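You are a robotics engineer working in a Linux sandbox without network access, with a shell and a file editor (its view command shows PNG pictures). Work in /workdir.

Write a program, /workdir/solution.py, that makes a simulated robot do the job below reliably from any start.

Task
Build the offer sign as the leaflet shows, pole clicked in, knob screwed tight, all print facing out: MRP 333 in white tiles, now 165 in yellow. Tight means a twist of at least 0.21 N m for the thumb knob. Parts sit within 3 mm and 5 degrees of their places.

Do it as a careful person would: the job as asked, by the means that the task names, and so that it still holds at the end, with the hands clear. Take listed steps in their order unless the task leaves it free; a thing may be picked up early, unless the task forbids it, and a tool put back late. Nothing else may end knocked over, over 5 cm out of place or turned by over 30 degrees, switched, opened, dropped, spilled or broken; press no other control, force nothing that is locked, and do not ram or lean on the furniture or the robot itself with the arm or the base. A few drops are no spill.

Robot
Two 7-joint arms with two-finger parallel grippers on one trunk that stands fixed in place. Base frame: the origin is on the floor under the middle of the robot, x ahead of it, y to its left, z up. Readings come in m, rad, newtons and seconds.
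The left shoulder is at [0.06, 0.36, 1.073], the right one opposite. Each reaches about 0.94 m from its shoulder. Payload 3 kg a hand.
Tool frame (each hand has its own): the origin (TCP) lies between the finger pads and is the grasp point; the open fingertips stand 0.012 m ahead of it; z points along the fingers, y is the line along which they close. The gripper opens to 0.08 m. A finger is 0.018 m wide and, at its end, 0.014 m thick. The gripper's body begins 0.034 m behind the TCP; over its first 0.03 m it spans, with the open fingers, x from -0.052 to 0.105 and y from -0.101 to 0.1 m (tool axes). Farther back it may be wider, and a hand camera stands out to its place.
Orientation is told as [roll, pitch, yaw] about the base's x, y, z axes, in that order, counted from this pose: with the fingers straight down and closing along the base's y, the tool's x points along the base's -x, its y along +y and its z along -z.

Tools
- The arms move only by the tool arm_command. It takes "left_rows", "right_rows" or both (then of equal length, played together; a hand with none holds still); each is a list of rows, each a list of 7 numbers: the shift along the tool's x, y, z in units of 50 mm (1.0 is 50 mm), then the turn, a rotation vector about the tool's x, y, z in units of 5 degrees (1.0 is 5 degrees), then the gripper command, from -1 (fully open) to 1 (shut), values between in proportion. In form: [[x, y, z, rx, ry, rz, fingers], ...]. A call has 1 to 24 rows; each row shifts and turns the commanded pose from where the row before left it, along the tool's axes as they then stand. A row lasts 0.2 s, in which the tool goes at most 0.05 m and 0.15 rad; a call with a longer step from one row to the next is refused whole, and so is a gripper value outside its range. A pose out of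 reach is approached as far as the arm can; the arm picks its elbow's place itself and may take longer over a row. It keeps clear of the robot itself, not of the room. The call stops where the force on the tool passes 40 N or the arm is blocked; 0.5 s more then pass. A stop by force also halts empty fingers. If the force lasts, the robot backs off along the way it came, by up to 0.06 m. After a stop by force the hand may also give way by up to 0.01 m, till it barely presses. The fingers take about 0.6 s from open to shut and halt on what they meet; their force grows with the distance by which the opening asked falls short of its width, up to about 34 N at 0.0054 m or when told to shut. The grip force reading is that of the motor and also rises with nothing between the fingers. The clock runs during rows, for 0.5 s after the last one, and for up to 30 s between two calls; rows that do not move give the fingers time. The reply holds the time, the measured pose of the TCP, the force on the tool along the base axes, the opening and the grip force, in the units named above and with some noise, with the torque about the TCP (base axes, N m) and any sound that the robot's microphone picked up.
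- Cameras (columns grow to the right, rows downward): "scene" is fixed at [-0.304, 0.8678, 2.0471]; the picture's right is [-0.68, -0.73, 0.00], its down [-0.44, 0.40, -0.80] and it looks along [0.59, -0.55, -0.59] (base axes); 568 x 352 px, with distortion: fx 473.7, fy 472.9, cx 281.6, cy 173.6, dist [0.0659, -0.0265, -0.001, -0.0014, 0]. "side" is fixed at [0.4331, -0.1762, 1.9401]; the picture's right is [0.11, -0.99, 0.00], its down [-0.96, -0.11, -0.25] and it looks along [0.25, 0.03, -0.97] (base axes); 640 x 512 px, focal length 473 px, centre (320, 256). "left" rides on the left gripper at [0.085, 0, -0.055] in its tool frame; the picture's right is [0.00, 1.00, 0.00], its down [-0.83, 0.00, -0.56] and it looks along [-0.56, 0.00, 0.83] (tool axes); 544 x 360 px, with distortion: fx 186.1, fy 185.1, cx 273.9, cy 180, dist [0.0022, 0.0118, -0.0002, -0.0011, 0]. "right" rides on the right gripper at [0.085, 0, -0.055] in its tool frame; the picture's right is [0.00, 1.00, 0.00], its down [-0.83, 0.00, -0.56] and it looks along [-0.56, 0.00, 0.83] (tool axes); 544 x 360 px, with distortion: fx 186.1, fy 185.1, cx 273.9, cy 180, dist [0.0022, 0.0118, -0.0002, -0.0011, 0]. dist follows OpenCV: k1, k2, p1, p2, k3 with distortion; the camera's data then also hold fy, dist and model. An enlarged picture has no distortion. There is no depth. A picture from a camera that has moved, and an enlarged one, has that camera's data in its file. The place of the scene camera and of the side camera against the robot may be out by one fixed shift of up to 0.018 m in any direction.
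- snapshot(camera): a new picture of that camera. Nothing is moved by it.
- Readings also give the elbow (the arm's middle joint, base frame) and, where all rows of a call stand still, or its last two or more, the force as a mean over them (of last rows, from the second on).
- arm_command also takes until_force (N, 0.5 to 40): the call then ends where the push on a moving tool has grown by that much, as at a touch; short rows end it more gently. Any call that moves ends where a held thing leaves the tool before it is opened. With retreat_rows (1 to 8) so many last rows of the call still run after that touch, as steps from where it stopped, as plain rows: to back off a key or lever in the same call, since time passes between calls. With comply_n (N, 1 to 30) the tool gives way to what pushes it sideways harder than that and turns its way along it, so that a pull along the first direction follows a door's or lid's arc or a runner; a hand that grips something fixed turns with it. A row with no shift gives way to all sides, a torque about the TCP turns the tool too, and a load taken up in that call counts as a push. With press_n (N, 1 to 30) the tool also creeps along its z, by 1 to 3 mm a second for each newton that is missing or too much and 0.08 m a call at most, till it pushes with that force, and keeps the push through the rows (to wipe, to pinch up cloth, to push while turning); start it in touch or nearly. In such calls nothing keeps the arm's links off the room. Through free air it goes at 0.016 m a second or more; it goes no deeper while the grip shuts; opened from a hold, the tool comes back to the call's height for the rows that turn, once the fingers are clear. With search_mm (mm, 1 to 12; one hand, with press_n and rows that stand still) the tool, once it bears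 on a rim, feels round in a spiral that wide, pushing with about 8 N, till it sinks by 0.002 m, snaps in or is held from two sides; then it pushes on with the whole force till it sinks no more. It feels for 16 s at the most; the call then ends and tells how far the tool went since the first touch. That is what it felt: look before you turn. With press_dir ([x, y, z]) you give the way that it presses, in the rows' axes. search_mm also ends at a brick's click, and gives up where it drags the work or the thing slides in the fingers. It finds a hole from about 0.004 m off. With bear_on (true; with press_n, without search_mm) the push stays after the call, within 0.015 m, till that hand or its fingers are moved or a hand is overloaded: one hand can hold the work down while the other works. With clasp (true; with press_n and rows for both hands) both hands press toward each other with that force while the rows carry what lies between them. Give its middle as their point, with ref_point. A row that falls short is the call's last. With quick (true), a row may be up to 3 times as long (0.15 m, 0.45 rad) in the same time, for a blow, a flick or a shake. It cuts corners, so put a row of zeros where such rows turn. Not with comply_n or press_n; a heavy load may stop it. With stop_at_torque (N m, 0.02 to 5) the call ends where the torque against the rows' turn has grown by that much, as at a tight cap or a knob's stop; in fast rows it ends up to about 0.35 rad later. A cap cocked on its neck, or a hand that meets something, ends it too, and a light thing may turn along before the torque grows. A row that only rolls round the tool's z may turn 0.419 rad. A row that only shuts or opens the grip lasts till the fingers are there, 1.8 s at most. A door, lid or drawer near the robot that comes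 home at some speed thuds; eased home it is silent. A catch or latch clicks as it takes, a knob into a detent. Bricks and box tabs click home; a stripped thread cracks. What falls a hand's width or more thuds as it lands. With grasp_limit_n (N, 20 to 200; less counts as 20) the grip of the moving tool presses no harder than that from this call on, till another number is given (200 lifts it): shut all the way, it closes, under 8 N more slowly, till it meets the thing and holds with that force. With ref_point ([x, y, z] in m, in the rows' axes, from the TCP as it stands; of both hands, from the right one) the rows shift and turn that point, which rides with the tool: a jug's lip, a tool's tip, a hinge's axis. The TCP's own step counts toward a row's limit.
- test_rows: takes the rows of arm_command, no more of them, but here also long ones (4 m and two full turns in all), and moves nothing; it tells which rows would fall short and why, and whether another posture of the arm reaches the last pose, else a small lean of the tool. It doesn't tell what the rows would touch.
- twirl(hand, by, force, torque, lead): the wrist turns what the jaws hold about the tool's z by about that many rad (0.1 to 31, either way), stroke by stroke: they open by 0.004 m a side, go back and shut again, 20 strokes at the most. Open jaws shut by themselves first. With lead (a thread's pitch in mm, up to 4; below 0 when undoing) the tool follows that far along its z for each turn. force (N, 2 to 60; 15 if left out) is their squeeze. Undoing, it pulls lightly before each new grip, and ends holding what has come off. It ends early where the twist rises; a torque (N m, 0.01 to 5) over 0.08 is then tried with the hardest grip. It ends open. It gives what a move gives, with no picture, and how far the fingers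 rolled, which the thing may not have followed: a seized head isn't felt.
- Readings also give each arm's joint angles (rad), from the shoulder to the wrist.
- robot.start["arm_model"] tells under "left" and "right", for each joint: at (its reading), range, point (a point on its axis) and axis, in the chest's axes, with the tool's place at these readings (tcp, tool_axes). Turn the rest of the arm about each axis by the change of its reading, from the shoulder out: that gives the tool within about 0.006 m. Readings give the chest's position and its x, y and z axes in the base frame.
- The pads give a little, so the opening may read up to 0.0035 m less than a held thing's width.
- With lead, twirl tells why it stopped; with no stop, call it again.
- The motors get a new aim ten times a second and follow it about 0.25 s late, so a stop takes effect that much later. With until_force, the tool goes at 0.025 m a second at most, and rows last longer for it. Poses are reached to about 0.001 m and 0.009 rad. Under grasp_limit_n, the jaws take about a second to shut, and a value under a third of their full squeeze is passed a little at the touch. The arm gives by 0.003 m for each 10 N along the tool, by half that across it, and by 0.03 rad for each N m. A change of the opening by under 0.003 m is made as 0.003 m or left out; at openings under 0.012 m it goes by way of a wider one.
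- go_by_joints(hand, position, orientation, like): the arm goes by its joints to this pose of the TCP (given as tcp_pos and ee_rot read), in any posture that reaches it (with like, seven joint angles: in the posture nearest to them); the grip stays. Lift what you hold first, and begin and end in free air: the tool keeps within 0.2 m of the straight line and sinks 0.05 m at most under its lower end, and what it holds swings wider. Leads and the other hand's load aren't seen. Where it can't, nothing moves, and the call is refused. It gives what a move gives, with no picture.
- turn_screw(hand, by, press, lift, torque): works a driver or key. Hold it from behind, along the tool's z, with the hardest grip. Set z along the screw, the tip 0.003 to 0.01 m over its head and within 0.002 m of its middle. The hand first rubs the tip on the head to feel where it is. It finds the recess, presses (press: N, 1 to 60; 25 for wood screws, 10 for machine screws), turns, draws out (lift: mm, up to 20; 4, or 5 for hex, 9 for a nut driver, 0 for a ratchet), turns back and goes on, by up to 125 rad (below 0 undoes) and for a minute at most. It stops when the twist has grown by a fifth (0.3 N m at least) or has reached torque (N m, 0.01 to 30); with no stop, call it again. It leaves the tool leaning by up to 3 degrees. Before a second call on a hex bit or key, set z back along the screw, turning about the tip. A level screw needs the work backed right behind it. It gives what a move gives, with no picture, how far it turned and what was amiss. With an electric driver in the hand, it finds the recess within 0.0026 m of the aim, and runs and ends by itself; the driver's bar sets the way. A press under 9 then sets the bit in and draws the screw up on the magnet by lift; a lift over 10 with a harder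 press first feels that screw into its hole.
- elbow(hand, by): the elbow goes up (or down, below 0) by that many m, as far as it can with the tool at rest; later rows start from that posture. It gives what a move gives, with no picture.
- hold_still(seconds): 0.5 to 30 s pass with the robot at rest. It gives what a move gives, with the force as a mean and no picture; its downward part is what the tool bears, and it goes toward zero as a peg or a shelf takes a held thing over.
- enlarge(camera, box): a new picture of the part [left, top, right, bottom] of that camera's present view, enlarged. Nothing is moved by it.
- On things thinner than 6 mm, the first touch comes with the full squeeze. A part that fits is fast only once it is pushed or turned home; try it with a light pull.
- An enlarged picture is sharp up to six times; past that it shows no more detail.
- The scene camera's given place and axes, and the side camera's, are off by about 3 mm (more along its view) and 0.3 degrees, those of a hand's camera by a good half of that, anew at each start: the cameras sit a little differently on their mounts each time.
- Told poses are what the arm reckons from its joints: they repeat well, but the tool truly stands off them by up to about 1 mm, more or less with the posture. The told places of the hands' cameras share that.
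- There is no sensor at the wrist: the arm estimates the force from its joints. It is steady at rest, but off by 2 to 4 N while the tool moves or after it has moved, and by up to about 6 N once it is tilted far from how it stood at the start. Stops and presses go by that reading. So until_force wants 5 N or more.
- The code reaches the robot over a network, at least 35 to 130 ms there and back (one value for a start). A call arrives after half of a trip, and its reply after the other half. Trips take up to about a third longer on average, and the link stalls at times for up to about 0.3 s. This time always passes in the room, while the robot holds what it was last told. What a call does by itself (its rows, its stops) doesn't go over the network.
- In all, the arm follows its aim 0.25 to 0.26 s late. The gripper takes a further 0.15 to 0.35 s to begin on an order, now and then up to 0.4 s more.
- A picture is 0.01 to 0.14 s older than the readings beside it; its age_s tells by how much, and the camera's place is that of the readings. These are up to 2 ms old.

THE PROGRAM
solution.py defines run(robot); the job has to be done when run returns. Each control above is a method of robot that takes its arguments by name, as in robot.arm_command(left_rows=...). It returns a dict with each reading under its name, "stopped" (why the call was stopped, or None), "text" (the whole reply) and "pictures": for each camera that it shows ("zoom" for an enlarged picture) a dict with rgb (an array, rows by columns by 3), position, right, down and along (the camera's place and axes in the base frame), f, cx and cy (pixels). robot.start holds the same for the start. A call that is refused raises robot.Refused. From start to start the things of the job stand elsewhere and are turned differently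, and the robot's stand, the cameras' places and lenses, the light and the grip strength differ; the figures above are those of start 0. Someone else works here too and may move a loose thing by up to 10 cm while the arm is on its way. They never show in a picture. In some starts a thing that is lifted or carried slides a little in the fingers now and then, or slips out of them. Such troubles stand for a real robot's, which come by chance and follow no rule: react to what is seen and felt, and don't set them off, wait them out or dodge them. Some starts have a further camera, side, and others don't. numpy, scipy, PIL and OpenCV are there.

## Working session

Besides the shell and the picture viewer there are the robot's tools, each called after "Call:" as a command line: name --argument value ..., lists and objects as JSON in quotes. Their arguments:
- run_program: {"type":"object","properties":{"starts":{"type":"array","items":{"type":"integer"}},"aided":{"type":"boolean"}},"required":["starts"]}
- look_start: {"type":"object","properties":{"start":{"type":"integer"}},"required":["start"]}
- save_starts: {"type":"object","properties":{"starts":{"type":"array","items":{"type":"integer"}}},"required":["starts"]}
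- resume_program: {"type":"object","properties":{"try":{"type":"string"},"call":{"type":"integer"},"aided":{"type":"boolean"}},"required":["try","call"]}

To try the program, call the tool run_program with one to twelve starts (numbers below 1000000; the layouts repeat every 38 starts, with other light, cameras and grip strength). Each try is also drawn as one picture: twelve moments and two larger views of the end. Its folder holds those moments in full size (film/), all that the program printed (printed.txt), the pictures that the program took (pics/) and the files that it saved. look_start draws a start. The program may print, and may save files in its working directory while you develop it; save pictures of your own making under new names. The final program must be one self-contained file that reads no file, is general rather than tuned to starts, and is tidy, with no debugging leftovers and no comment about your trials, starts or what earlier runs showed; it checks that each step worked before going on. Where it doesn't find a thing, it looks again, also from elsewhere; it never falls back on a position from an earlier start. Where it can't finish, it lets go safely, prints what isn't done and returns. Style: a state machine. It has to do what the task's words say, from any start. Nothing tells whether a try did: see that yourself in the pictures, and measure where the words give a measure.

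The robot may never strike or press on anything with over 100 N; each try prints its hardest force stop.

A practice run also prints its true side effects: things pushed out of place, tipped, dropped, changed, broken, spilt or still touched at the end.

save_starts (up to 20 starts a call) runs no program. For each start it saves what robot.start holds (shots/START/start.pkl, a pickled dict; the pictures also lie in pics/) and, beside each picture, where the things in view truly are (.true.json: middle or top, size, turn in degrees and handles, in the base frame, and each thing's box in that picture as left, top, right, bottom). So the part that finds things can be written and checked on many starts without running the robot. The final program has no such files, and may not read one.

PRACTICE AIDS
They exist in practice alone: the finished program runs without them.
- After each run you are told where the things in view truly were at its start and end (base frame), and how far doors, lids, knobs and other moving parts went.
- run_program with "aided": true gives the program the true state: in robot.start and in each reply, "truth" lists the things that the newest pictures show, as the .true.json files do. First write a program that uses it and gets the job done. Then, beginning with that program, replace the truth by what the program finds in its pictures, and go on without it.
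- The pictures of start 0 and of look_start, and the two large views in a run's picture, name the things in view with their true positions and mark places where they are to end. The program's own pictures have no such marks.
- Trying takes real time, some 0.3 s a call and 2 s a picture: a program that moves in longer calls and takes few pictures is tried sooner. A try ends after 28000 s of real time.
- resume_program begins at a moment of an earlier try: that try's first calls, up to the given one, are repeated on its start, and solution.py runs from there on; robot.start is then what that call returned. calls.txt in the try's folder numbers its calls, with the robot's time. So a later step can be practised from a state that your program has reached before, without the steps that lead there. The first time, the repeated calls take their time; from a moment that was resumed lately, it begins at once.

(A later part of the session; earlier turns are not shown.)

Call:
run_program --starts '[278,279,280,281,282,283,284,285,286,287,288,289]'

```text
start 278: the program ran to its end; ended at 962 s after 547 calls; force stops 0; side effects: none; picture: runs/054_start278/film.png
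truly, at the start (base frame, m): sign foot middle [0.786, 0.039, 0.9], turned -91.0 degrees; sign frame middle [0.818, -0.197, 0.944], turned -93.0 degrees; name plate middle [0.702, -0.143, 0.906], turned -93.0 degrees; offer disc middle [0.716, -0.254, 0.929], turned -93.0 degrees; white number three tile middle [0.702, 0.449, 0.905], turned -90.0 degrees; white number three tile middle [0.702, 0.335, 0.905], turned -90.0 degrees; white number three tile middle [0.702, 0.221, 0.905], turned -90.0 degrees; yellow number one tile middle [0.758, 0.335, 0.914], turned -90.0 degrees; yellow number six tile middle [0.758, 0.221, 0.914], turned -90.0 degrees; yellow number five tile middle [0.758, 0.449, 0.914], turned -90.0 degrees; sign pole middle [0.847, -0.339, 0.974], turned -93.0 degrees; thumb knob middle [0.873, -0.422, 0.888], turned 12.0 degrees; white number eight tile middle [0.702, 0.392, 0.905], turned -90.0 degrees; white number two tile middle [0.702, 0.278, 0.905], turned -90.0 degrees; number tile holder middle [0.73, 0.335, 0.887], turned -90.0 degrees; yellow number seven tile middle [0.758, 0.392, 0.914], turned -90.0 degrees
truly, at the end (base frame, m): sign foot middle [0.702, 0.041, 0.9], turned -92.0 degrees; sign frame middle [0.713, 0.04, 1.003], turned -92.0 degrees; name plate middle [0.726, 0.084, 1.071], turned -92.0 degrees; offer disc middle [0.721, -0.026, 1.094], turned -92.0 degrees; white number three tile middle [0.7, 0.036, 1.028], turned -92.0 degrees; white number three tile middle [0.699, -0.001, 1.028], turned -92.0 degrees; white number three tile middle [0.697, -0.04, 1.028], turned -92.0 degrees; yellow number one tile middle [0.677, 0.061, 0.977], turned -92.0 degrees; yellow number six tile middle [0.675, 0.012, 0.977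], turned -92.0 degrees; yellow number five tile middle [0.674, -0.036, 0.977], turned -92.0 degrees; sign pole middle [0.744, 0.039, 0.979], turned -92.0 degrees; thumb knob middle [0.744, 0.039, 1.073], turned 26.0 degrees; white number eight tile middle [0.703, 0.392, 0.905], turned -90.0 degrees
The sign is built.

start 279: the program ran to its end; ended at 858 s after 493 calls; force stops 0; side effects: none; picture: runs/054_start279/film.png
truly, at the start (base frame, m): sign foot middle [0.781, -0.06, 0.9], turned -108.0 degrees; sign frame middle [0.814, -0.303, 0.944], turned -90.0 degrees; name plate middle [0.695, -0.255, 0.906], turned -90.0 degrees; offer disc middle [0.715, -0.365, 0.929], turned -90.0 degrees; white number three tile middle [0.702, 0.349, 0.905], turned -90.0 degrees; white number three tile middle [0.702, 0.235, 0.905], turned -90.0 degrees; white number three tile middle [0.702, 0.121, 0.905], turned -90.0 degrees; yellow number one tile middle [0.758, 0.235, 0.914], turned -90.0 degrees; yellow number six tile middle [0.758, 0.121, 0.914], turned -90.0 degrees; yellow number five tile middle [0.758, 0.349, 0.914], turned -90.0 degrees; sign pole middle [0.85, -0.443, 0.974], turned -90.0 degrees; thumb knob middle [0.783, -0.503, 0.888], turned 57.0 degrees; white number eight tile middle [0.702, 0.292, 0.905], turned -90.0 degrees; white number two tile middle [0.702, 0.178, 0.905], turned -90.0 degrees; yellow number seven tile middle [0.758, 0.292, 0.914], turned -90.0 degrees; sign parts holder middle [0.77, -0.325, 0.895], turned -90.0 degrees
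truly, at the end (base frame, m): sign foot middle [0.725, -0.064, 0.9], turned -108.0 degrees; sign frame middle [0.735, -0.068, 1.003], turned -108.0 degrees; name plate middle [0.758, -0.03, 1.071], turned -108.0 degrees; offer disc middle [0.725, -0.134, 1.094], turned -108.0 degrees; white number three tile middle [0.721, -0.068, 1.028], turned -108.0 degrees; white number three tile middle [0.709, -0.104, 1.028], turned -108.0 degrees; white number three tile middle [0.698, -0.141, 1.028], turned -108.0 degrees; yellow number one tile middle [0.705, -0.038, 0.977], turned -107.0 degrees; yellow number six tile middle [0.691, -0.084, 0.977], turned -108.0 degrees; yellow number five tile middle [0.676, -0.13, 0.977], turned -108.0 degrees; sign pole middle [0.764, -0.078, 0.979], turned -18.0 degrees; thumb knob middle [0.764, -0.078, 1.073], turned 59.0 degrees
truly, parts that move: spray bottle trigger turns from 0 (shut) to 20 (open) degrees: -0 at the start, -0 to -0 on the way, -0 at the end
The sign is built.

start 280: the program ran to its end; ended at 924 s after 519 calls; force stops 0; side effects: none; picture: runs/054_start280/film.png
truly, at the start (base frame, m): sign foot middle [0.674, 0.09, 0.9], turned -72.0 degrees; sign frame middle [0.717, -0.166, 0.944], turned -90.0 degrees; name plate middle [0.598, -0.118, 0.906], turned -90.0 degrees; offer disc middle [0.618, -0.228, 0.929], turned -90.0 degrees; white number three tile middle [0.602, 0.499, 0.905], turned -90.0 degrees; white number three tile middle [0.602, 0.385, 0.905], turned -90.0 degrees; white number three tile middle [0.602, 0.271, 0.905], turned -90.0 degrees; yellow number one tile middle [0.658, 0.385, 0.914], turned -90.0 degrees; yellow number six tile middle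 [0.658, 0.271, 0.914], turned -90.0 degrees; yellow number five tile middle [0.658, 0.499, 0.914], turned -90.0 degrees; sign pole middle [0.753, -0.306, 0.974], turned -90.0 degrees; thumb knob middle [0.656, -0.38, 0.888], turned 84.0 degrees; white number two tile middle [0.602, 0.328, 0.905], turned -90.0 degrees; sign parts holder middle [0.673, -0.188, 0.895], turned -90.0 degrees; yellow number eight tile middle [0.658, 0.328, 0.914], turned -90.0 degrees; white number eight tile middle [0.602, 0.442, 0.905], turned -90.0 degrees
truly, at the end (base frame, m): sign foot middle [0.675, 0.09, 0.9], turned -71.0 degrees; sign frame middle [0.685, 0.093, 1.003], turned -72.0 degrees; name plate middle [0.681, 0.138, 1.071], turned -72.0 degrees; offer disc middle [0.718, 0.034, 1.094], turned -72.0 degrees; white number three tile middle [0.674, 0.085, 1.028], turned -72.0 degrees; white number three tile middle [0.686, 0.049, 1.028], turned -71.0 degrees; white number three tile middle [0.698, 0.012, 1.028], turned -72.0 degrees; yellow number one tile middle [0.644, 0.1, 0.977], turned -71.0 degrees; yellow number six tile middle [0.659, 0.054, 0.976], turned -72.0 degrees; yellow number five tile middle [0.674, 0.009, 0.976], turned -72.0 degrees; sign pole middle [0.715, 0.103, 0.979], turned -161.0 degrees; thumb knob middle [0.715, 0.103, 1.073], turned 170.0 degrees; white number eight tile middle [0.602, 0.442, 0.905], turned -90.0 degrees; yellow number seven tile middle [0.658, 0.442, 0.914], turned -90.0 degrees; white number two tile middle [0.602, 0.328, 0.905], turned -90.0 degrees; number tile holder middle [0.63, 0.385, 0.887], turned -90.0 degrees
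truly, parts that move: spray bottle trigger turns from 0 (shut) to 20 (open) degrees: -0 at the start, -0 to -0 on the way, -0 at the end
The sign is built.

start 281: the program ran to its end; ended at 965 s after 557 calls; force stops 0; side effects: none; picture: runs/054_start281/film.png
truly, at the start (base frame, m): sign foot middle [0.666, 0.04, 0.9], turned -76.0 degrees; sign frame middle [0.714, -0.203, 0.944], turned -90.0 degrees; name plate middle [0.595, -0.155, 0.906], turned -90.0 degrees; offer disc middle [0.615, -0.265, 0.929], turned -90.0 degrees; white number three tile middle [0.602, 0.449, 0.905], turned -90.0 degrees; white number three tile middle [0.602, 0.335, 0.905], turned -90.0 degrees; white number three tile middle [0.602, 0.221, 0.905], turned -90.0 degrees; yellow number one tile middle [0.658, 0.335, 0.914], turned -90.0 degrees; yellow number six tile middle [0.658, 0.221, 0.914], turned -90.0 degrees; yellow number five tile middle [0.658, 0.449, 0.914], turned -90.0 degrees; sign pole middle [0.75, -0.343, 0.974], turned -90.0 degrees; thumb knob middle [0.828, -0.251, 0.888], turned -159.0 degrees; white number two tile middle [0.602, 0.278, 0.905], turned -90.0 degrees; sign parts holder middle [0.67, -0.225, 0.895], turned -90.0 degrees; yellow number eight tile middle [0.658, 0.278, 0.914], turned -90.0 degrees; white number eight tile middle [0.602, 0.392, 0.905], turned -90.0 degrees
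truly, at the end (base frame, m): sign foot middle [0.666, 0.04, 0.9], turned -76.0 degrees; sign frame middle [0.677, 0.042, 1.003], turned -75.0 degrees; name plate middle [0.676, 0.087, 1.071], turned -75.0 degrees; offer disc middle [0.705, -0.019, 1.094], turned -75.0 degrees; white number three tile middle [0.665, 0.034, 1.028], turned -75.0 degrees; white number three tile middle [0.675, -0.003, 1.028], turned -75.0 degrees; white number three tile middle [0.685, -0.039, 1.028], turned -75.0 degrees; yellow number one tile middle [0.636, 0.051, 0.977], turned -75.0 degrees; yellow number six tile middle [0.649, 0.005, 0.977], turned -75.0 degrees; yellow number five tile middle [0.661, -0.042, 0.977], turned -75.0 degrees; sign pole middle [0.707, 0.05, 0.979], turned 15.0 degrees; thumb knob middle [0.707, 0.05, 1.073], turned 171.0 degrees; white number eight tile middle [0.602, 0.392, 0.905], turned -90.0 degrees; yellow number seven tile middle [0.658, 0.392, 0.914], turned -90.0 degrees; white number two tile middle [0.602, 0.278, 0.905], turned -90.0 degrees; number tile holder middle [0.63, 0.335, 0.887], turned -90.0 degrees
truly, parts that move: spray bottle trigger turns from 0 (shut) to 20 (open) degrees: -0 at the start, -0 to -0 on the way, -0 at the end
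Setback: the pole did not click.
Setback: the name plate did not go in.
The sign is built.

start 282: the program ran to its end; ended at 937 s after 526 calls; force stops 0; side effects: none; picture: runs/054_start282/film.png
truly, at the start (base frame, m): sign foot middle [0.766, -0.12, 0.9], turned -87.0 degrees; sign frame middle [0.814, -0.353, 0.944], turned -90.0 degrees; name plate middle [0.695, -0.305, 0.906], turned -90.0 degrees; offer disc middle [0.715, -0.415, 0.929], turned -90.0 degrees; white number three tile middle [0.702, 0.299, 0.905], turned -90.0 degrees; white number three tile middle [0.702, 0.185, 0.905], turned -90.0 degrees; white number three tile middle [0.702, 0.071, 0.905], turned -90.0 degrees; yellow number one tile middle [0.758, 0.185, 0.914], turned -90.0 degrees; yellow number six tile middle [0.758, 0.071, 0.914], turned -90.0 degrees; yellow number five tile middle [0.758, 0.299, 0.914], turned -90.0 degrees; sign pole middle [0.85, -0.493, 0.974], turned -90.0 degrees; thumb knob middle [0.925, -0.459, 0.888], turned -80.0 degrees; white number two tile middle [0.702, 0.128, 0.905], turned -90.0 degrees; white number eight tile middle [0.702, 0.242, 0.905], turned -90.0 degrees; yellow number eight tile middle [0.758, 0.128, 0.914], turned -90.0 degrees; yellow number seven tile middle [0.758, 0.242, 0.914], turned -90.0 degrees
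truly, at the end (base frame, m): sign foot middle [0.735, -0.121, 0.9], turned -87.0 degrees; sign frame middle [0.745, -0.121, 1.003], turned -87.0 degrees; name plate middle [0.754, -0.077, 1.071], turned -87.0 degrees; offer disc middle [0.76, -0.187, 1.094], turned -87.0 degrees; white number three tile middle [0.736, -0.202, 1.028], turned -87.0 degrees; white number three tile middle [0.734, -0.164, 1.028], turned -87.0 degrees; white number three tile middle [0.733, -0.126, 1.028], turned -87.0 degrees; yellow number one tile middle [0.708, -0.104, 0.977], turned -87.0 degrees; yellow number six tile middle [0.71, -0.152, 0.977], turned -87.0 degrees; yellow number five tile middle [0.712, -0.2, 0.977], turned -87.0 degrees; sign pole middle [0.777, -0.119, 0.979], turned -87.0 degrees; thumb knob middle [0.777, -0.119, 1.073], turned -134.0 degrees
truly, parts that move: spray bottle trigger turns from 0 (shut) to 20 (open) degrees: -0 at the start, -0 to -0 on the way, -0 at the end
The sign is built.

start 283: the program ran to its end; ended at 887 s after 503 calls; force stops 0; side effects: none; picture: runs/054_start283/film.png
truly, at the start (base frame, m): sign foot middle [0.717, 0.038, 0.9], turned -79.0 degrees; sign frame middle [0.714, -0.203, 0.944], turned -90.0 degrees; name plate middle [0.595, -0.155, 0.906], turned -90.0 degrees; offer disc middle [0.615, -0.265, 0.929], turned -90.0 degrees; white number three tile middle [0.602, 0.449, 0.905], turned -90.0 degrees; white number three tile middle [0.602, 0.335, 0.905], turned -90.0 degrees; white number three tile middle [0.602, 0.221, 0.905], turned -90.0 degrees; yellow number one tile middle [0.658, 0.335, 0.914], turned -90.0 degrees; yellow number six tile middle [0.658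, 0.221, 0.914], turned -90.0 degrees; yellow number five tile middle [0.658, 0.449, 0.914], turned -90.0 degrees; sign pole middle [0.75, -0.343, 0.974], turned -90.0 degrees; thumb knob middle [0.656, -0.407, 0.888], turned 107.0 degrees; white number two tile middle [0.602, 0.278, 0.905], turned -90.0 degrees; yellow number eight tile middle [0.658, 0.278, 0.914], turned -90.0 degrees; white number eight tile middle [0.602, 0.392, 0.905], turned -90.0 degrees; yellow number seven tile middle [0.658, 0.392, 0.914], turned -90.0 degrees
truly, at the end (base frame, m): sign foot middle [0.705, 0.039, 0.9], turned -79.0 degrees; sign frame middle [0.715, 0.041, 1.003], turned -79.0 degrees; name plate middle [0.718, 0.086, 1.071], turned -79.0 degrees; offer disc middle [0.74, -0.021, 1.094], turned -79.0 degrees; white number three tile middle [0.704, 0.033, 1.028], turned -79.0 degrees; white number three tile middle [0.711, -0.003, 1.028], turned -79.0 degrees; white number three tile middle [0.718, -0.04, 1.028], turned -79.0 degrees; yellow number one tile middle [0.676, 0.052, 0.977], turned -79.0 degrees; yellow number six tile middle [0.685, 0.006, 0.977], turned -79.0 degrees; yellow number five tile middle [0.694, -0.041, 0.977], turned -79.0 degrees; sign pole middle [0.746, 0.047, 0.979], turned -79.0 degrees; thumb knob middle [0.746, 0.047, 1.073], turned 91.0 degrees; white number eight tile middle [0.602, 0.392, 0.905], turned -90.0 degrees; yellow number seven tile middle [0.658, 0.392, 0.914], turned -90.0 degrees; white number two tile middle [0.602, 0.278, 0.905], turned -90.0 degrees; number tile holder middle [0.63, 0.335, 0.887], turned -90.0 degrees
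truly, parts that move: spray bottle trigger turns from 0 (shut) to 20 (open) degrees: -0 at the start, -0 to -0 on the way, -0 at the end
Setback: the knob is not where it was.
Setback: the white tile is not where it was.
The sign is built.

start 284: the program ran to its end; ended at 1300 s after 685 calls; force stops 0; side effects: none; picture: runs/054_start284/film.png
truly, at the start (base frame, m): sign foot middle [0.669, 0.091, 0.9], turned -97.0 degrees; sign frame middle [0.837, 0.072, 0.936], turned 103.0 degrees; name plate middle [0.585, -0.139, 0.906], turned -89.0 degrees; offer disc middle [0.607, -0.249, 0.929], turned -89.0 degrees; white number three tile middle [0.602, 0.499, 0.905], turned -90.0 degrees; white number three tile middle [0.602, 0.385, 0.905], turned -90.0 degrees; white number three tile middle [0.602, 0.271, 0.905], turned -90.0 degrees; yellow number one tile middle [0.658, 0.385, 0.914], turned -90.0 degrees; yellow number six tile middle [0.658, 0.271, 0.914], turned -90.0 degrees; yellow number five tile middle [0.658, 0.499, 0.914], turned -90.0 degrees; sign pole middle [0.744, -0.323, 0.974], turned -89.0 degrees; thumb knob middle [0.712, -0.265, 0.896], turned -2.0 degrees; sign parts holder middle [0.661, -0.207, 0.895], turned -89.0 degrees; white number two tile middle [0.602, 0.328, 0.905], turned -90.0 degrees; white number eight tile middle [0.602, 0.442, 0.905], turned -90.0 degrees; yellow number eight tile middle [0.658, 0.328, 0.914], turned -90.0 degrees
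truly, at the end (base frame, m): sign foot middle [0.672, 0.089, 0.9], turned -98.0 degrees; sign frame middle [0.682, 0.087, 1.003], turned -98.0 degrees; name plate middle [0.7, 0.129, 1.071], turned -98.0 degrees; offer disc middle [0.646, -0.174, 0.916], turned -90.0 degrees; white number three tile middle [0.669, 0.083, 1.028], turned -98.0 degrees; white number three tile middle [0.663, 0.046, 1.028], turned -98.0 degrees; white number three tile middle [0.658, 0.008, 1.028], turned -98.0 degrees; yellow number one tile middle [0.649, 0.11, 0.977], turned -98.0 degrees; yellow number six tile middle [0.642, 0.064, 0.977], turned -98.0 degrees; yellow number five tile middle [0.635, 0.016, 0.977], turned -98.0 degrees; sign pole middle [0.713, 0.083, 0.979], turned -8.0 degrees; thumb knob middle [0.713, 0.083, 1.073], turned -25.0 degrees; white number eight tile middle [0.602, 0.442, 0.905], turned -90.0 degrees; yellow number seven tile middle [0.658, 0.442, 0.914], turned -90.0 degrees; white number two tile middle [0.602, 0.328, 0.905], turned -90.0 degrees; number tile holder middle [0.63, 0.385, 0.887], turned -90.0 degrees
truly, parts that move: spray bottle trigger turns from 0 (shut) to 20 (open) degrees: -0 at the start, -0 to -0 on the way, -0 at the end
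Setback: the fingers met something over the frame.
Setback: the fingers met something over the frame.
Setback: the right arm was stopped: stopped in row 7 (right hand): the held thing left the tool; the commanded pose is now the measured one.
Setback: the yellow tile does not sit home.
Setback: the right arm was stopped: stopped in row 7 (right hand): the held thing left the tool; the commanded pose is now the measured one.
The disc is nowhere to be seen.
Not done: disc in the frame.

start 285: the program ran to its end; ended at 922 s after 526 calls; force stops 0; side effects: none; picture: runs/054_start285/film.png
truly, at the start (base frame, m): sign foot middle [0.768, 0.033, 0.9], turned -92.0 degrees; sign frame middle [0.814, -0.203, 0.944], turned -90.0 degrees; name plate middle [0.695, -0.155, 0.906], turned -90.0 degrees; offer disc middle [0.715, -0.265, 0.929], turned -90.0 degrees; white number three tile middle [0.702, 0.449, 0.905], turned -90.0 degrees; white number three tile middle [0.702, 0.335, 0.905], turned -90.0 degrees; white number three tile middle [0.702, 0.221, 0.905], turned -90.0 degrees; yellow number one tile middle [0.758, 0.335, 0.914], turned -90.0 degrees; yellow number six tile middle [0.758, 0.221, 0.914], turned -90.0 degrees; yellow number five tile middle [0.758, 0.449, 0.914], turned -90.0 degrees; sign pole middle [0.85, -0.343, 0.974], turned -90.0 degrees; thumb knob middle [0.96, -0.359, 0.888], turned -66.0 degrees; white number two tile middle [0.702, 0.278, 0.905], turned -90.0 degrees; white number eight tile middle [0.702, 0.392, 0.905], turned -90.0 degrees; sign parts holder middle [0.77, -0.225, 0.895], turned -90.0 degrees; number tile holder middle [0.73, 0.335, 0.887], turned -90.0 degrees
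truly, at the end (base frame, m): sign foot middle [0.702, 0.035, 0.9], turned -92.0 degrees; sign frame middle [0.712, 0.035, 1.003], turned -92.0 degrees; name plate middle [0.725, 0.078, 1.071], turned -92.0 degrees; offer disc middle [0.72, -0.031, 1.094], turned -92.0 degrees; white number three tile middle [0.699, 0.03, 1.028], turned -92.0 degrees; white number three tile middle [0.698, -0.008, 1.028], turned -92.0 degrees; white number three tile middle [0.696, -0.046, 1.028], turned -92.0 degrees; yellow number one tile middle [0.676, 0.055, 0.977], turned -92.0 degrees; yellow number six tile middle [0.674, 0.008, 0.976], turned -92.0 degrees; yellow number five tile middle [0.672, -0.04, 0.976], turned -93.0 degrees; sign pole middle [0.743, 0.033, 0.979], turned -92.0 degrees; thumb knob middle [0.743, 0.033, 1.073], turned -135.0 degrees; white number eight tile middle [0.702, 0.392, 0.905], turned -90.0 degrees
truly, parts that move: spray bottle trigger turns from 0 (shut) to 20 (open) degrees: -0 at the start, -0 to -0 on the way, -0 at the end
The sign is built.

start 286: the program ran to its end; ended at 988 s after 536 calls; force stops 0; side effects: none; picture: runs/054_start286/film.png
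truly, at the start (base frame, m): sign foot middle [0.773, -0.054, 0.9], turned -100.0 degrees; sign frame middle [0.806, -0.328, 0.944], turned 96.0 degrees; name plate middle [0.702, -0.275, 0.906], turned -93.0 degrees; offer disc middle [0.715, -0.386, 0.929], turned -93.0 degrees; white number three tile middle [0.702, 0.349, 0.905], turned -90.0 degrees; white number three tile middle [0.702, 0.235, 0.905], turned -90.0 degrees; white number three tile middle [0.702, 0.121, 0.905], turned -90.0 degrees; yellow number one tile middle [0.758, 0.235, 0.914], turned -90.0 degrees; yellow number six tile middle [0.758, 0.121, 0.914], turned -90.0 degrees; yellow number five tile middle [0.758, 0.349, 0.914], turned -90.0 degrees; sign pole middle [0.845, -0.471, 0.974], turned -93.0 degrees; thumb knob middle [0.976, -0.44, 0.888], turned -22.0 degrees; white number two tile middle [0.702, 0.178, 0.905], turned -90.0 degrees; white number eight tile middle [0.702, 0.292, 0.905], turned -90.0 degrees; yellow number eight tile middle [0.758, 0.178, 0.914], turned -90.0 degrees; yellow number seven tile middle [0.758, 0.292, 0.914], turned -90.0 degrees
truly, at the end (base frame, m): sign foot middle [0.716, -0.056, 0.9], turned -99.0 degrees; sign frame middle [0.727, -0.057, 1.003], turned -99.0 degrees; name plate middle [0.745, -0.015, 1.071], turned -99.0 degrees; offer disc middle [0.729, -0.125, 1.094], turned -99.0 degrees; white number three tile middle [0.713, -0.06, 1.028], turned -99.0 degrees; white number three tile middle [0.707, -0.097, 1.028], turned -99.0 degrees; white number three tile middle [0.701, -0.135, 1.028], turned -99.0 degrees; yellow number one tile middle [0.693, -0.033, 0.977], turned -99.0 degrees; yellow number six tile middle [0.686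, -0.079, 0.977], turned -99.0 degrees; yellow number five tile middle [0.678, -0.128, 0.977], turned -99.0 degrees; sign pole middle [0.758, -0.063, 0.979], turned -99.0 degrees; thumb knob middle [0.758, -0.063, 1.073], turned -92.0 degrees
truly, parts that move: spray bottle trigger turns from 0 (shut) to 20 (open) degrees: -0 at the start, -0 to -0 on the way, -0 at the end
Setback: the right arm was stopped: stopped in row 4 (right hand): the held thing left the tool; the commanded pose is now the measured one.
Setback: the left arm was stopped: stopped in row 7 (left hand): the held thing left the tool; the commanded pose is now the measured one.
The sign is built.

start 287: the program ran to its end; ended at 1989 s after 559 calls; force stops 0; side effects: none; picture: runs/054_start287/film.png
truly, at the start (base frame, m): sign foot middle [0.67, -0.077, 0.9], turned -89.0 degrees; sign frame middle [0.664, -0.303, 0.944], turned -90.0 degrees; name plate middle [0.545, -0.255, 0.906], turned -90.0 degrees; offer disc middle [0.565, -0.365, 0.929], turned -90.0 degrees; white number three tile middle [0.552, 0.349, 0.905], turned -90.0 degrees; white number three tile middle [0.552, 0.235, 0.905], turned -90.0 degrees; white number three tile middle [0.552, 0.121, 0.905], turned -90.0 degrees; yellow number one tile middle [0.608, 0.235, 0.914], turned -90.0 degrees; yellow number six tile middle [0.608, 0.121, 0.914], turned -90.0 degrees; yellow number five tile middle [0.608, 0.349, 0.914], turned -90.0 degrees; sign pole middle [0.7, -0.443, 0.974], turned -90.0 degrees; thumb knob middle [0.806, -0.387, 0.888], turned -6.0 degrees; yellow number eight tile middle [0.608, 0.178, 0.914], turned -90.0 degrees; price card middle [0.866, 0.339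, 1.214], turned -90.0 degrees; white number two tile middle [0.552, 0.178, 0.905], turned -90.0 degrees; yellow number seven tile middle [0.608, 0.292, 0.914], turned -90.0 degrees
truly, at the end (base frame, m): sign foot middle [0.699, -0.077, 0.9], turned -91.0 degrees; sign frame middle [0.664, -0.303, 0.944], turned -90.0 degrees; name plate middle [0.545, -0.255, 0.906], turned -90.0 degrees; offer disc middle [0.565, -0.365, 0.929], turned -90.0 degrees; white number three tile middle [0.552, 0.349, 0.905], turned -90.0 degrees; white number three tile middle [0.552, 0.235, 0.905], turned -90.0 degrees; white number three tile middle [0.552, 0.121, 0.905], turned -90.0 degrees; yellow number one tile middle [0.608, 0.235, 0.914], turned -90.0 degrees; yellow number six tile middle [0.608, 0.121, 0.914], turned -90.0 degrees; yellow number five tile middle [0.608, 0.349, 0.914], turned -90.0 degrees; sign pole middle [0.741, -0.077, 0.979], turned -1.0 degrees; thumb knob middle [0.806, -0.387, 0.888], turned -6.0 degrees; white number eight tile middle [0.552, 0.292, 0.905], turned -90.0 degrees; yellow number seven tile middle [0.608, 0.292, 0.914], turned -90.0 degrees; sign parts holder middle [0.62, -0.325, 0.895], turned -90.0 degrees; number tile holder middle [0.58, 0.235, 0.887], turned -90.0 degrees
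truly, parts that move: spray bottle trigger turns from 0 (shut) to 20 (open) degrees: -0 at the start, -0 to -0 on the way, -0 at the end
Setback: the pole did not go in.
Setback: the pole could not be set down.
The pole is nowhere to be seen.
Not done: pole clicked into the foot; frame on the pole; knob screwed tight; yellow 1 in the now row; yellow 6 in the now row; yellow 5 in the now row; white 3 in the MRP row; white 3 in the MRP row; white 3 in the MRP row; name plate in the frame; disc in the frame.

start 288: the program ran to its end; ended at 1189 s after 624 calls; force stops 0; side effects: none; picture: runs/054_start288/film.png
truly, at the start (base frame, m): sign foot middle [0.709, 0.022, 0.9], turned -91.0 degrees; sign frame middle [0.714, -0.203, 0.944], turned -90.0 degrees; name plate middle [0.595, -0.155, 0.906], turned -90.0 degrees; offer disc middle [0.615, -0.265, 0.929], turned -90.0 degrees; white number three tile middle [0.602, 0.449, 0.905], turned -90.0 degrees; white number three tile middle [0.602, 0.335, 0.905], turned -90.0 degrees; white number three tile middle [0.602, 0.221, 0.905], turned -90.0 degrees; yellow number one tile middle [0.658, 0.335, 0.914], turned -90.0 degrees; yellow number six tile middle [0.658, 0.221, 0.914], turned -90.0 degrees; yellow number five tile middle [0.658, 0.449, 0.914], turned -90.0 degrees; sign pole middle [0.75, -0.343, 0.974], turned -90.0 degrees; thumb knob middle [0.607, -0.415, 0.888], turned -152.0 degrees; sign parts holder middle [0.67, -0.225, 0.895], turned -90.0 degrees; white number eight tile middle [0.602, 0.392, 0.905], turned -90.0 degrees; price card middle [0.916, -0.355, 1.215], turned -90.0 degrees; yellow number seven tile middle [0.658, 0.392, 0.914], turned -90.0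 degrees
truly, at the end (base frame, m): sign foot middle [0.692, 0.024, 0.9], turned -91.0 degrees; sign frame middle [0.702, 0.024, 1.003], turned -91.0 degrees; name plate middle [0.714, 0.068, 1.071], turned -91.0 degrees; offer disc middle [0.712, -0.043, 1.094], turned -91.0 degrees; white number three tile middle [0.689, 0.018, 1.028], turned -91.0 degrees; white number three tile middle [0.689, -0.019, 1.028], turned -91.0 degrees; white number three tile middle [0.688, -0.058, 1.028], turned -91.0 degrees; yellow number one tile middle [0.666, 0.043, 0.977], turned -91.0 degrees; yellow number six tile middle [0.665, -0.005, 0.976], turned -91.0 degrees; yellow number five tile middle [0.664, -0.053, 0.976], turned -91.0 degrees; sign pole middle [0.734, 0.023, 0.979], turned -91.0 degrees; thumb knob middle [0.734, 0.023, 1.073], turned 179.0 degrees; white number eight tile middle [0.602, 0.392, 0.905], turned -90.0 degrees; yellow number seven tile middle [0.658, 0.392, 0.914], turned -90.0 degrees; white number two tile middle [0.602, 0.278, 0.905], turned -90.0 degrees; number tile holder middle [0.63, 0.335, 0.887], turned -90.0 degrees
truly, parts that move: spray bottle trigger turns from 0 (shut) to 20 (open) degrees: -0 at the start, -0 to -0 on the way, -0 at the end
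Setback: the right arm was stopped: stopped in row 4 (right hand): the held thing left the tool; the commanded pose is now the measured one.
Setback: the left arm was stopped: stopped in row 11 (left hand): the held thing left the tool; the commanded pose is now the measured one.
Setback: the left arm was stopped: stopped in row 5 (left hand): the held thing left the tool; the commanded pose is now the measured one.
Setback: the left arm has no free way.
Setback: the right arm fell short.
The sign is built.

start 289: the program ran to its end; ended at 959 s after 551 calls; force stops 0; side effects: none; picture: runs/054_start289/film.png
truly, at the start (base frame, m): sign foot middle [0.772, -0.016, 0.9], turned -89.0 degrees; sign frame middle [0.814, -0.253, 0.944], turned -90.0 degrees; name plate middle [0.695, -0.205, 0.906], turned -90.0 degrees; offer disc middle [0.715, -0.315, 0.929], turned -90.0 degrees; white number three tile middle [0.702, 0.399, 0.905], turned -90.0 degrees; white number three tile middle [0.702, 0.285, 0.905], turned -90.0 degrees; white number three tile middle [0.702, 0.171, 0.905], turned -90.0 degrees; yellow number one tile middle [0.758, 0.285, 0.914], turned -90.0 degrees; yellow number six tile middle [0.758, 0.171, 0.914], turned -90.0 degrees; yellow number five tile middle [0.758, 0.399, 0.914], turned -90.0 degrees; sign pole middle [0.85, -0.393, 0.974], turned -90.0 degrees; thumb knob middle [0.646, -0.487, 0.888], turned -23.0 degrees; white number eight tile middle [0.702, 0.342, 0.905], turned -90.0 degrees; white number two tile middle [0.702, 0.228, 0.905], turned -90.0 degrees; yellow number seven tile middle [0.758, 0.342, 0.914], turned -90.0 degrees; yellow number eight tile middle [0.758, 0.228, 0.914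], turned -90.0 degrees
truly, at the end (base frame, m): sign foot middle [0.703, -0.039, 0.9], turned -89.0 degrees; sign frame middle [0.714, -0.039, 1.003], turned -89.0 degrees; name plate middle [0.724, 0.005, 1.071], turned -89.0 degrees; offer disc middle [0.725, -0.105, 1.094], turned -90.0 degrees; white number three tile middle [0.701, -0.044, 1.028], turned -89.0 degrees; white number three tile middle [0.701, -0.082, 1.028], turned -90.0 degrees; white number three tile middle [0.702, -0.121, 1.028], turned -90.0 degrees; yellow number one tile middle [0.676, -0.02, 0.977], turned -89.0 degrees; yellow number six tile middle [0.677, -0.068, 0.977], turned -89.0 degrees; yellow number five tile middle [0.678, -0.117, 0.977], turned -89.0 degrees; sign pole middle [0.745, -0.039, 0.979], turned 1.0 degrees; thumb knob middle [0.745, -0.039, 1.073], turned -13.0 degrees; white number eight tile middle [0.703, 0.342, 0.905], turned -90.0 degrees
truly, parts that move: spray bottle trigger turns from 0 (shut) to 20 (open) degrees: -0 at the start, -0 to -0 on the way, -0 at the end
Setback: the frame is not where it was.
The sign is built.
```

View /workdir/runs/054_start287/film.png

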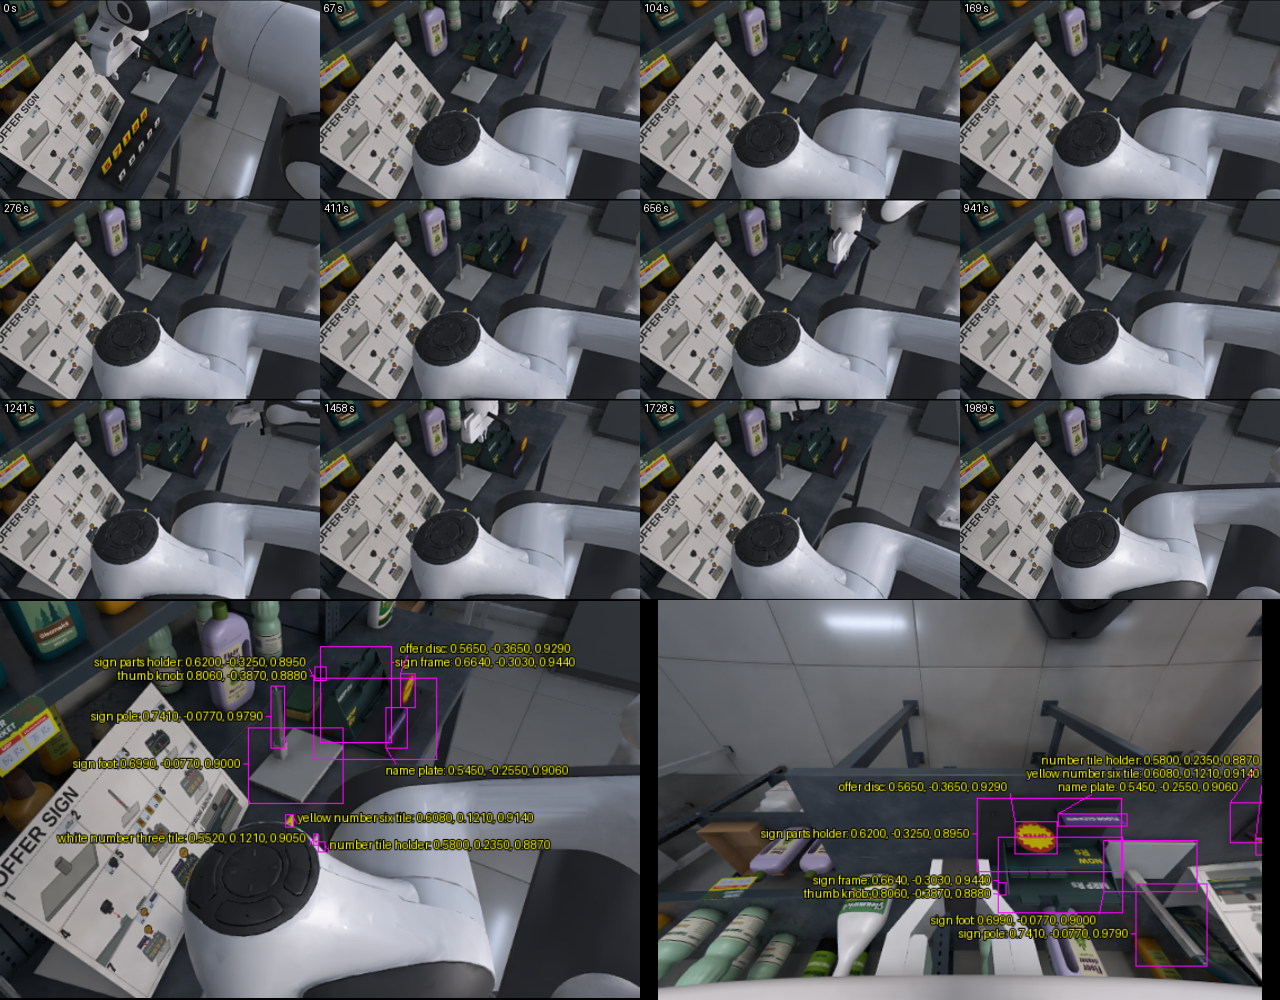

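```bash
cd /workdir; wc -l src/*; cat runs/054_start287/calls.txt | head -120
```

```text
    13 src/00_head.py
    99 src/10_geometry.py
   173 src/20_shape.py
   222 src/30_parts.py
   341 src/40_vision.py
   164 src/43_fallen.py
    44 src/45_digits.py
   314 src/50_arm.py
   324 src/60_world.py
    99 src/65_grips.py
   283 src/67_plans.py
   337 src/70_eyes.py
   502 src/90_job.py
  2915 total
1 0.1 s enlarge
2 0.2 s enlarge
3 0.4 s enlarge
4 0.5 s enlarge
5 2.2 s arm_command
6 2.3 s enlarge
7 2.4 s enlarge
8 4.0 s arm_command
9 4.2 s enlarge
10 4.3 s enlarge
11 35.6 s arm_command
12 37.6 s arm_command
13 37.7 s enlarge
14 40.4 s arm_command
15 40.5 s enlarge
16 41.4 s enlarge
17 42.4 s arm_command
18 45.1 s arm_command
19 47.4 s arm_command
20 47.5 s enlarge
21 49.8 s arm_command
22 49.9 s enlarge
23 51.0 s enlarge
24 53.4 s arm_command
25 53.5 s enlarge
26 57.7 s arm_command
27 57.8 s enlarge
28 58.9 s enlarge
29 61.1 s arm_command
30 61.2 s enlarge
31 67.2 s arm_command
32 67.3 s enlarge
33 69.6 s enlarge
34 72.5 s arm_command
35 75.1 s arm_command
36 75.2 s enlarge
37 75.7 s enlarge
38 78.8 s arm_command
39 80.6 s arm_command
40 80.7 s enlarge
41 85.7 s arm_command
42 88.1 s arm_command
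43 88.2 s enlarge
44 89.5 s enlarge
45 91.2 s arm_command
46 94.2 s arm_command
47 94.3 s enlarge
48 99.2 s arm_command
49 99.3 s enlarge
50 100.5 s enlarge
51 103.0 s arm_command
52 104.4 s arm_command
53 104.5 s enlarge
54 106.8 s arm_command
55 106.9 s enlarge
56 107.8 s arm_command
57 108.6 s arm_command
58 110.0 s arm_command
59 111.2 s arm_command
60 113.2 s arm_command
61 117.1 s arm_command
62 119.3 s arm_command
63 120.8 s arm_command
64 122.7 s arm_command
65 122.8 s enlarge
66 122.9 s enlarge
67 127.4 s arm_command
68 127.5 s enlarge
69 129.0 s arm_command
70 129.8 s arm_command
71 130.6 s arm_command
72 131.4 s arm_command
73 132.2 s arm_command
74 133.0 s arm_command
75 135.3 s arm_command
76 136.4 s hold_still
77 137.5 s hold_still
78 138.8 s arm_command
79 140.2 s arm_command
80 140.3 s enlarge
81 145.7 s arm_command
82 151.8 s arm_command
83 169.4 s arm_command
84 174.8 s arm_command
85 175.9 s hold_still
86 177.0 s hold_still
87 187.2 s arm_command
88 187.3 s enlarge
89 194.5 s arm_command
90 194.6 s enlarge
91 199.1 s arm_command
92 199.2 s enlarge
93 204.9 s arm_command
94 205.0 s enlarge
95 218.1 s arm_command
96 218.2 s enlarge
97 221.9 s arm_command
98 222.0 s enlarge
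99 226.5 s arm_command
100 226.6 s enlarge
101 238.3 s arm_command
102 238.4 s enlarge
103 242.1 s arm_command
104 242.2 s enlarge
105 246.5 s arm_command
106 246.6 s enlarge
107 257.2 s arm_command
108 257.4 s enlarge
109 260.6 s arm_command
110 260.7 s enlarge
111 266.1 s arm_command
112 266.2 s enlarge
113 276.1 s arm_command
114 276.2 s enlarge
115 285.1 s arm_command
116 285.2 s enlarge
117 289.9 s arm_command
118 290.0 s enlarge
119 296.2 s arm_command
120 296.3 s enlarge
```

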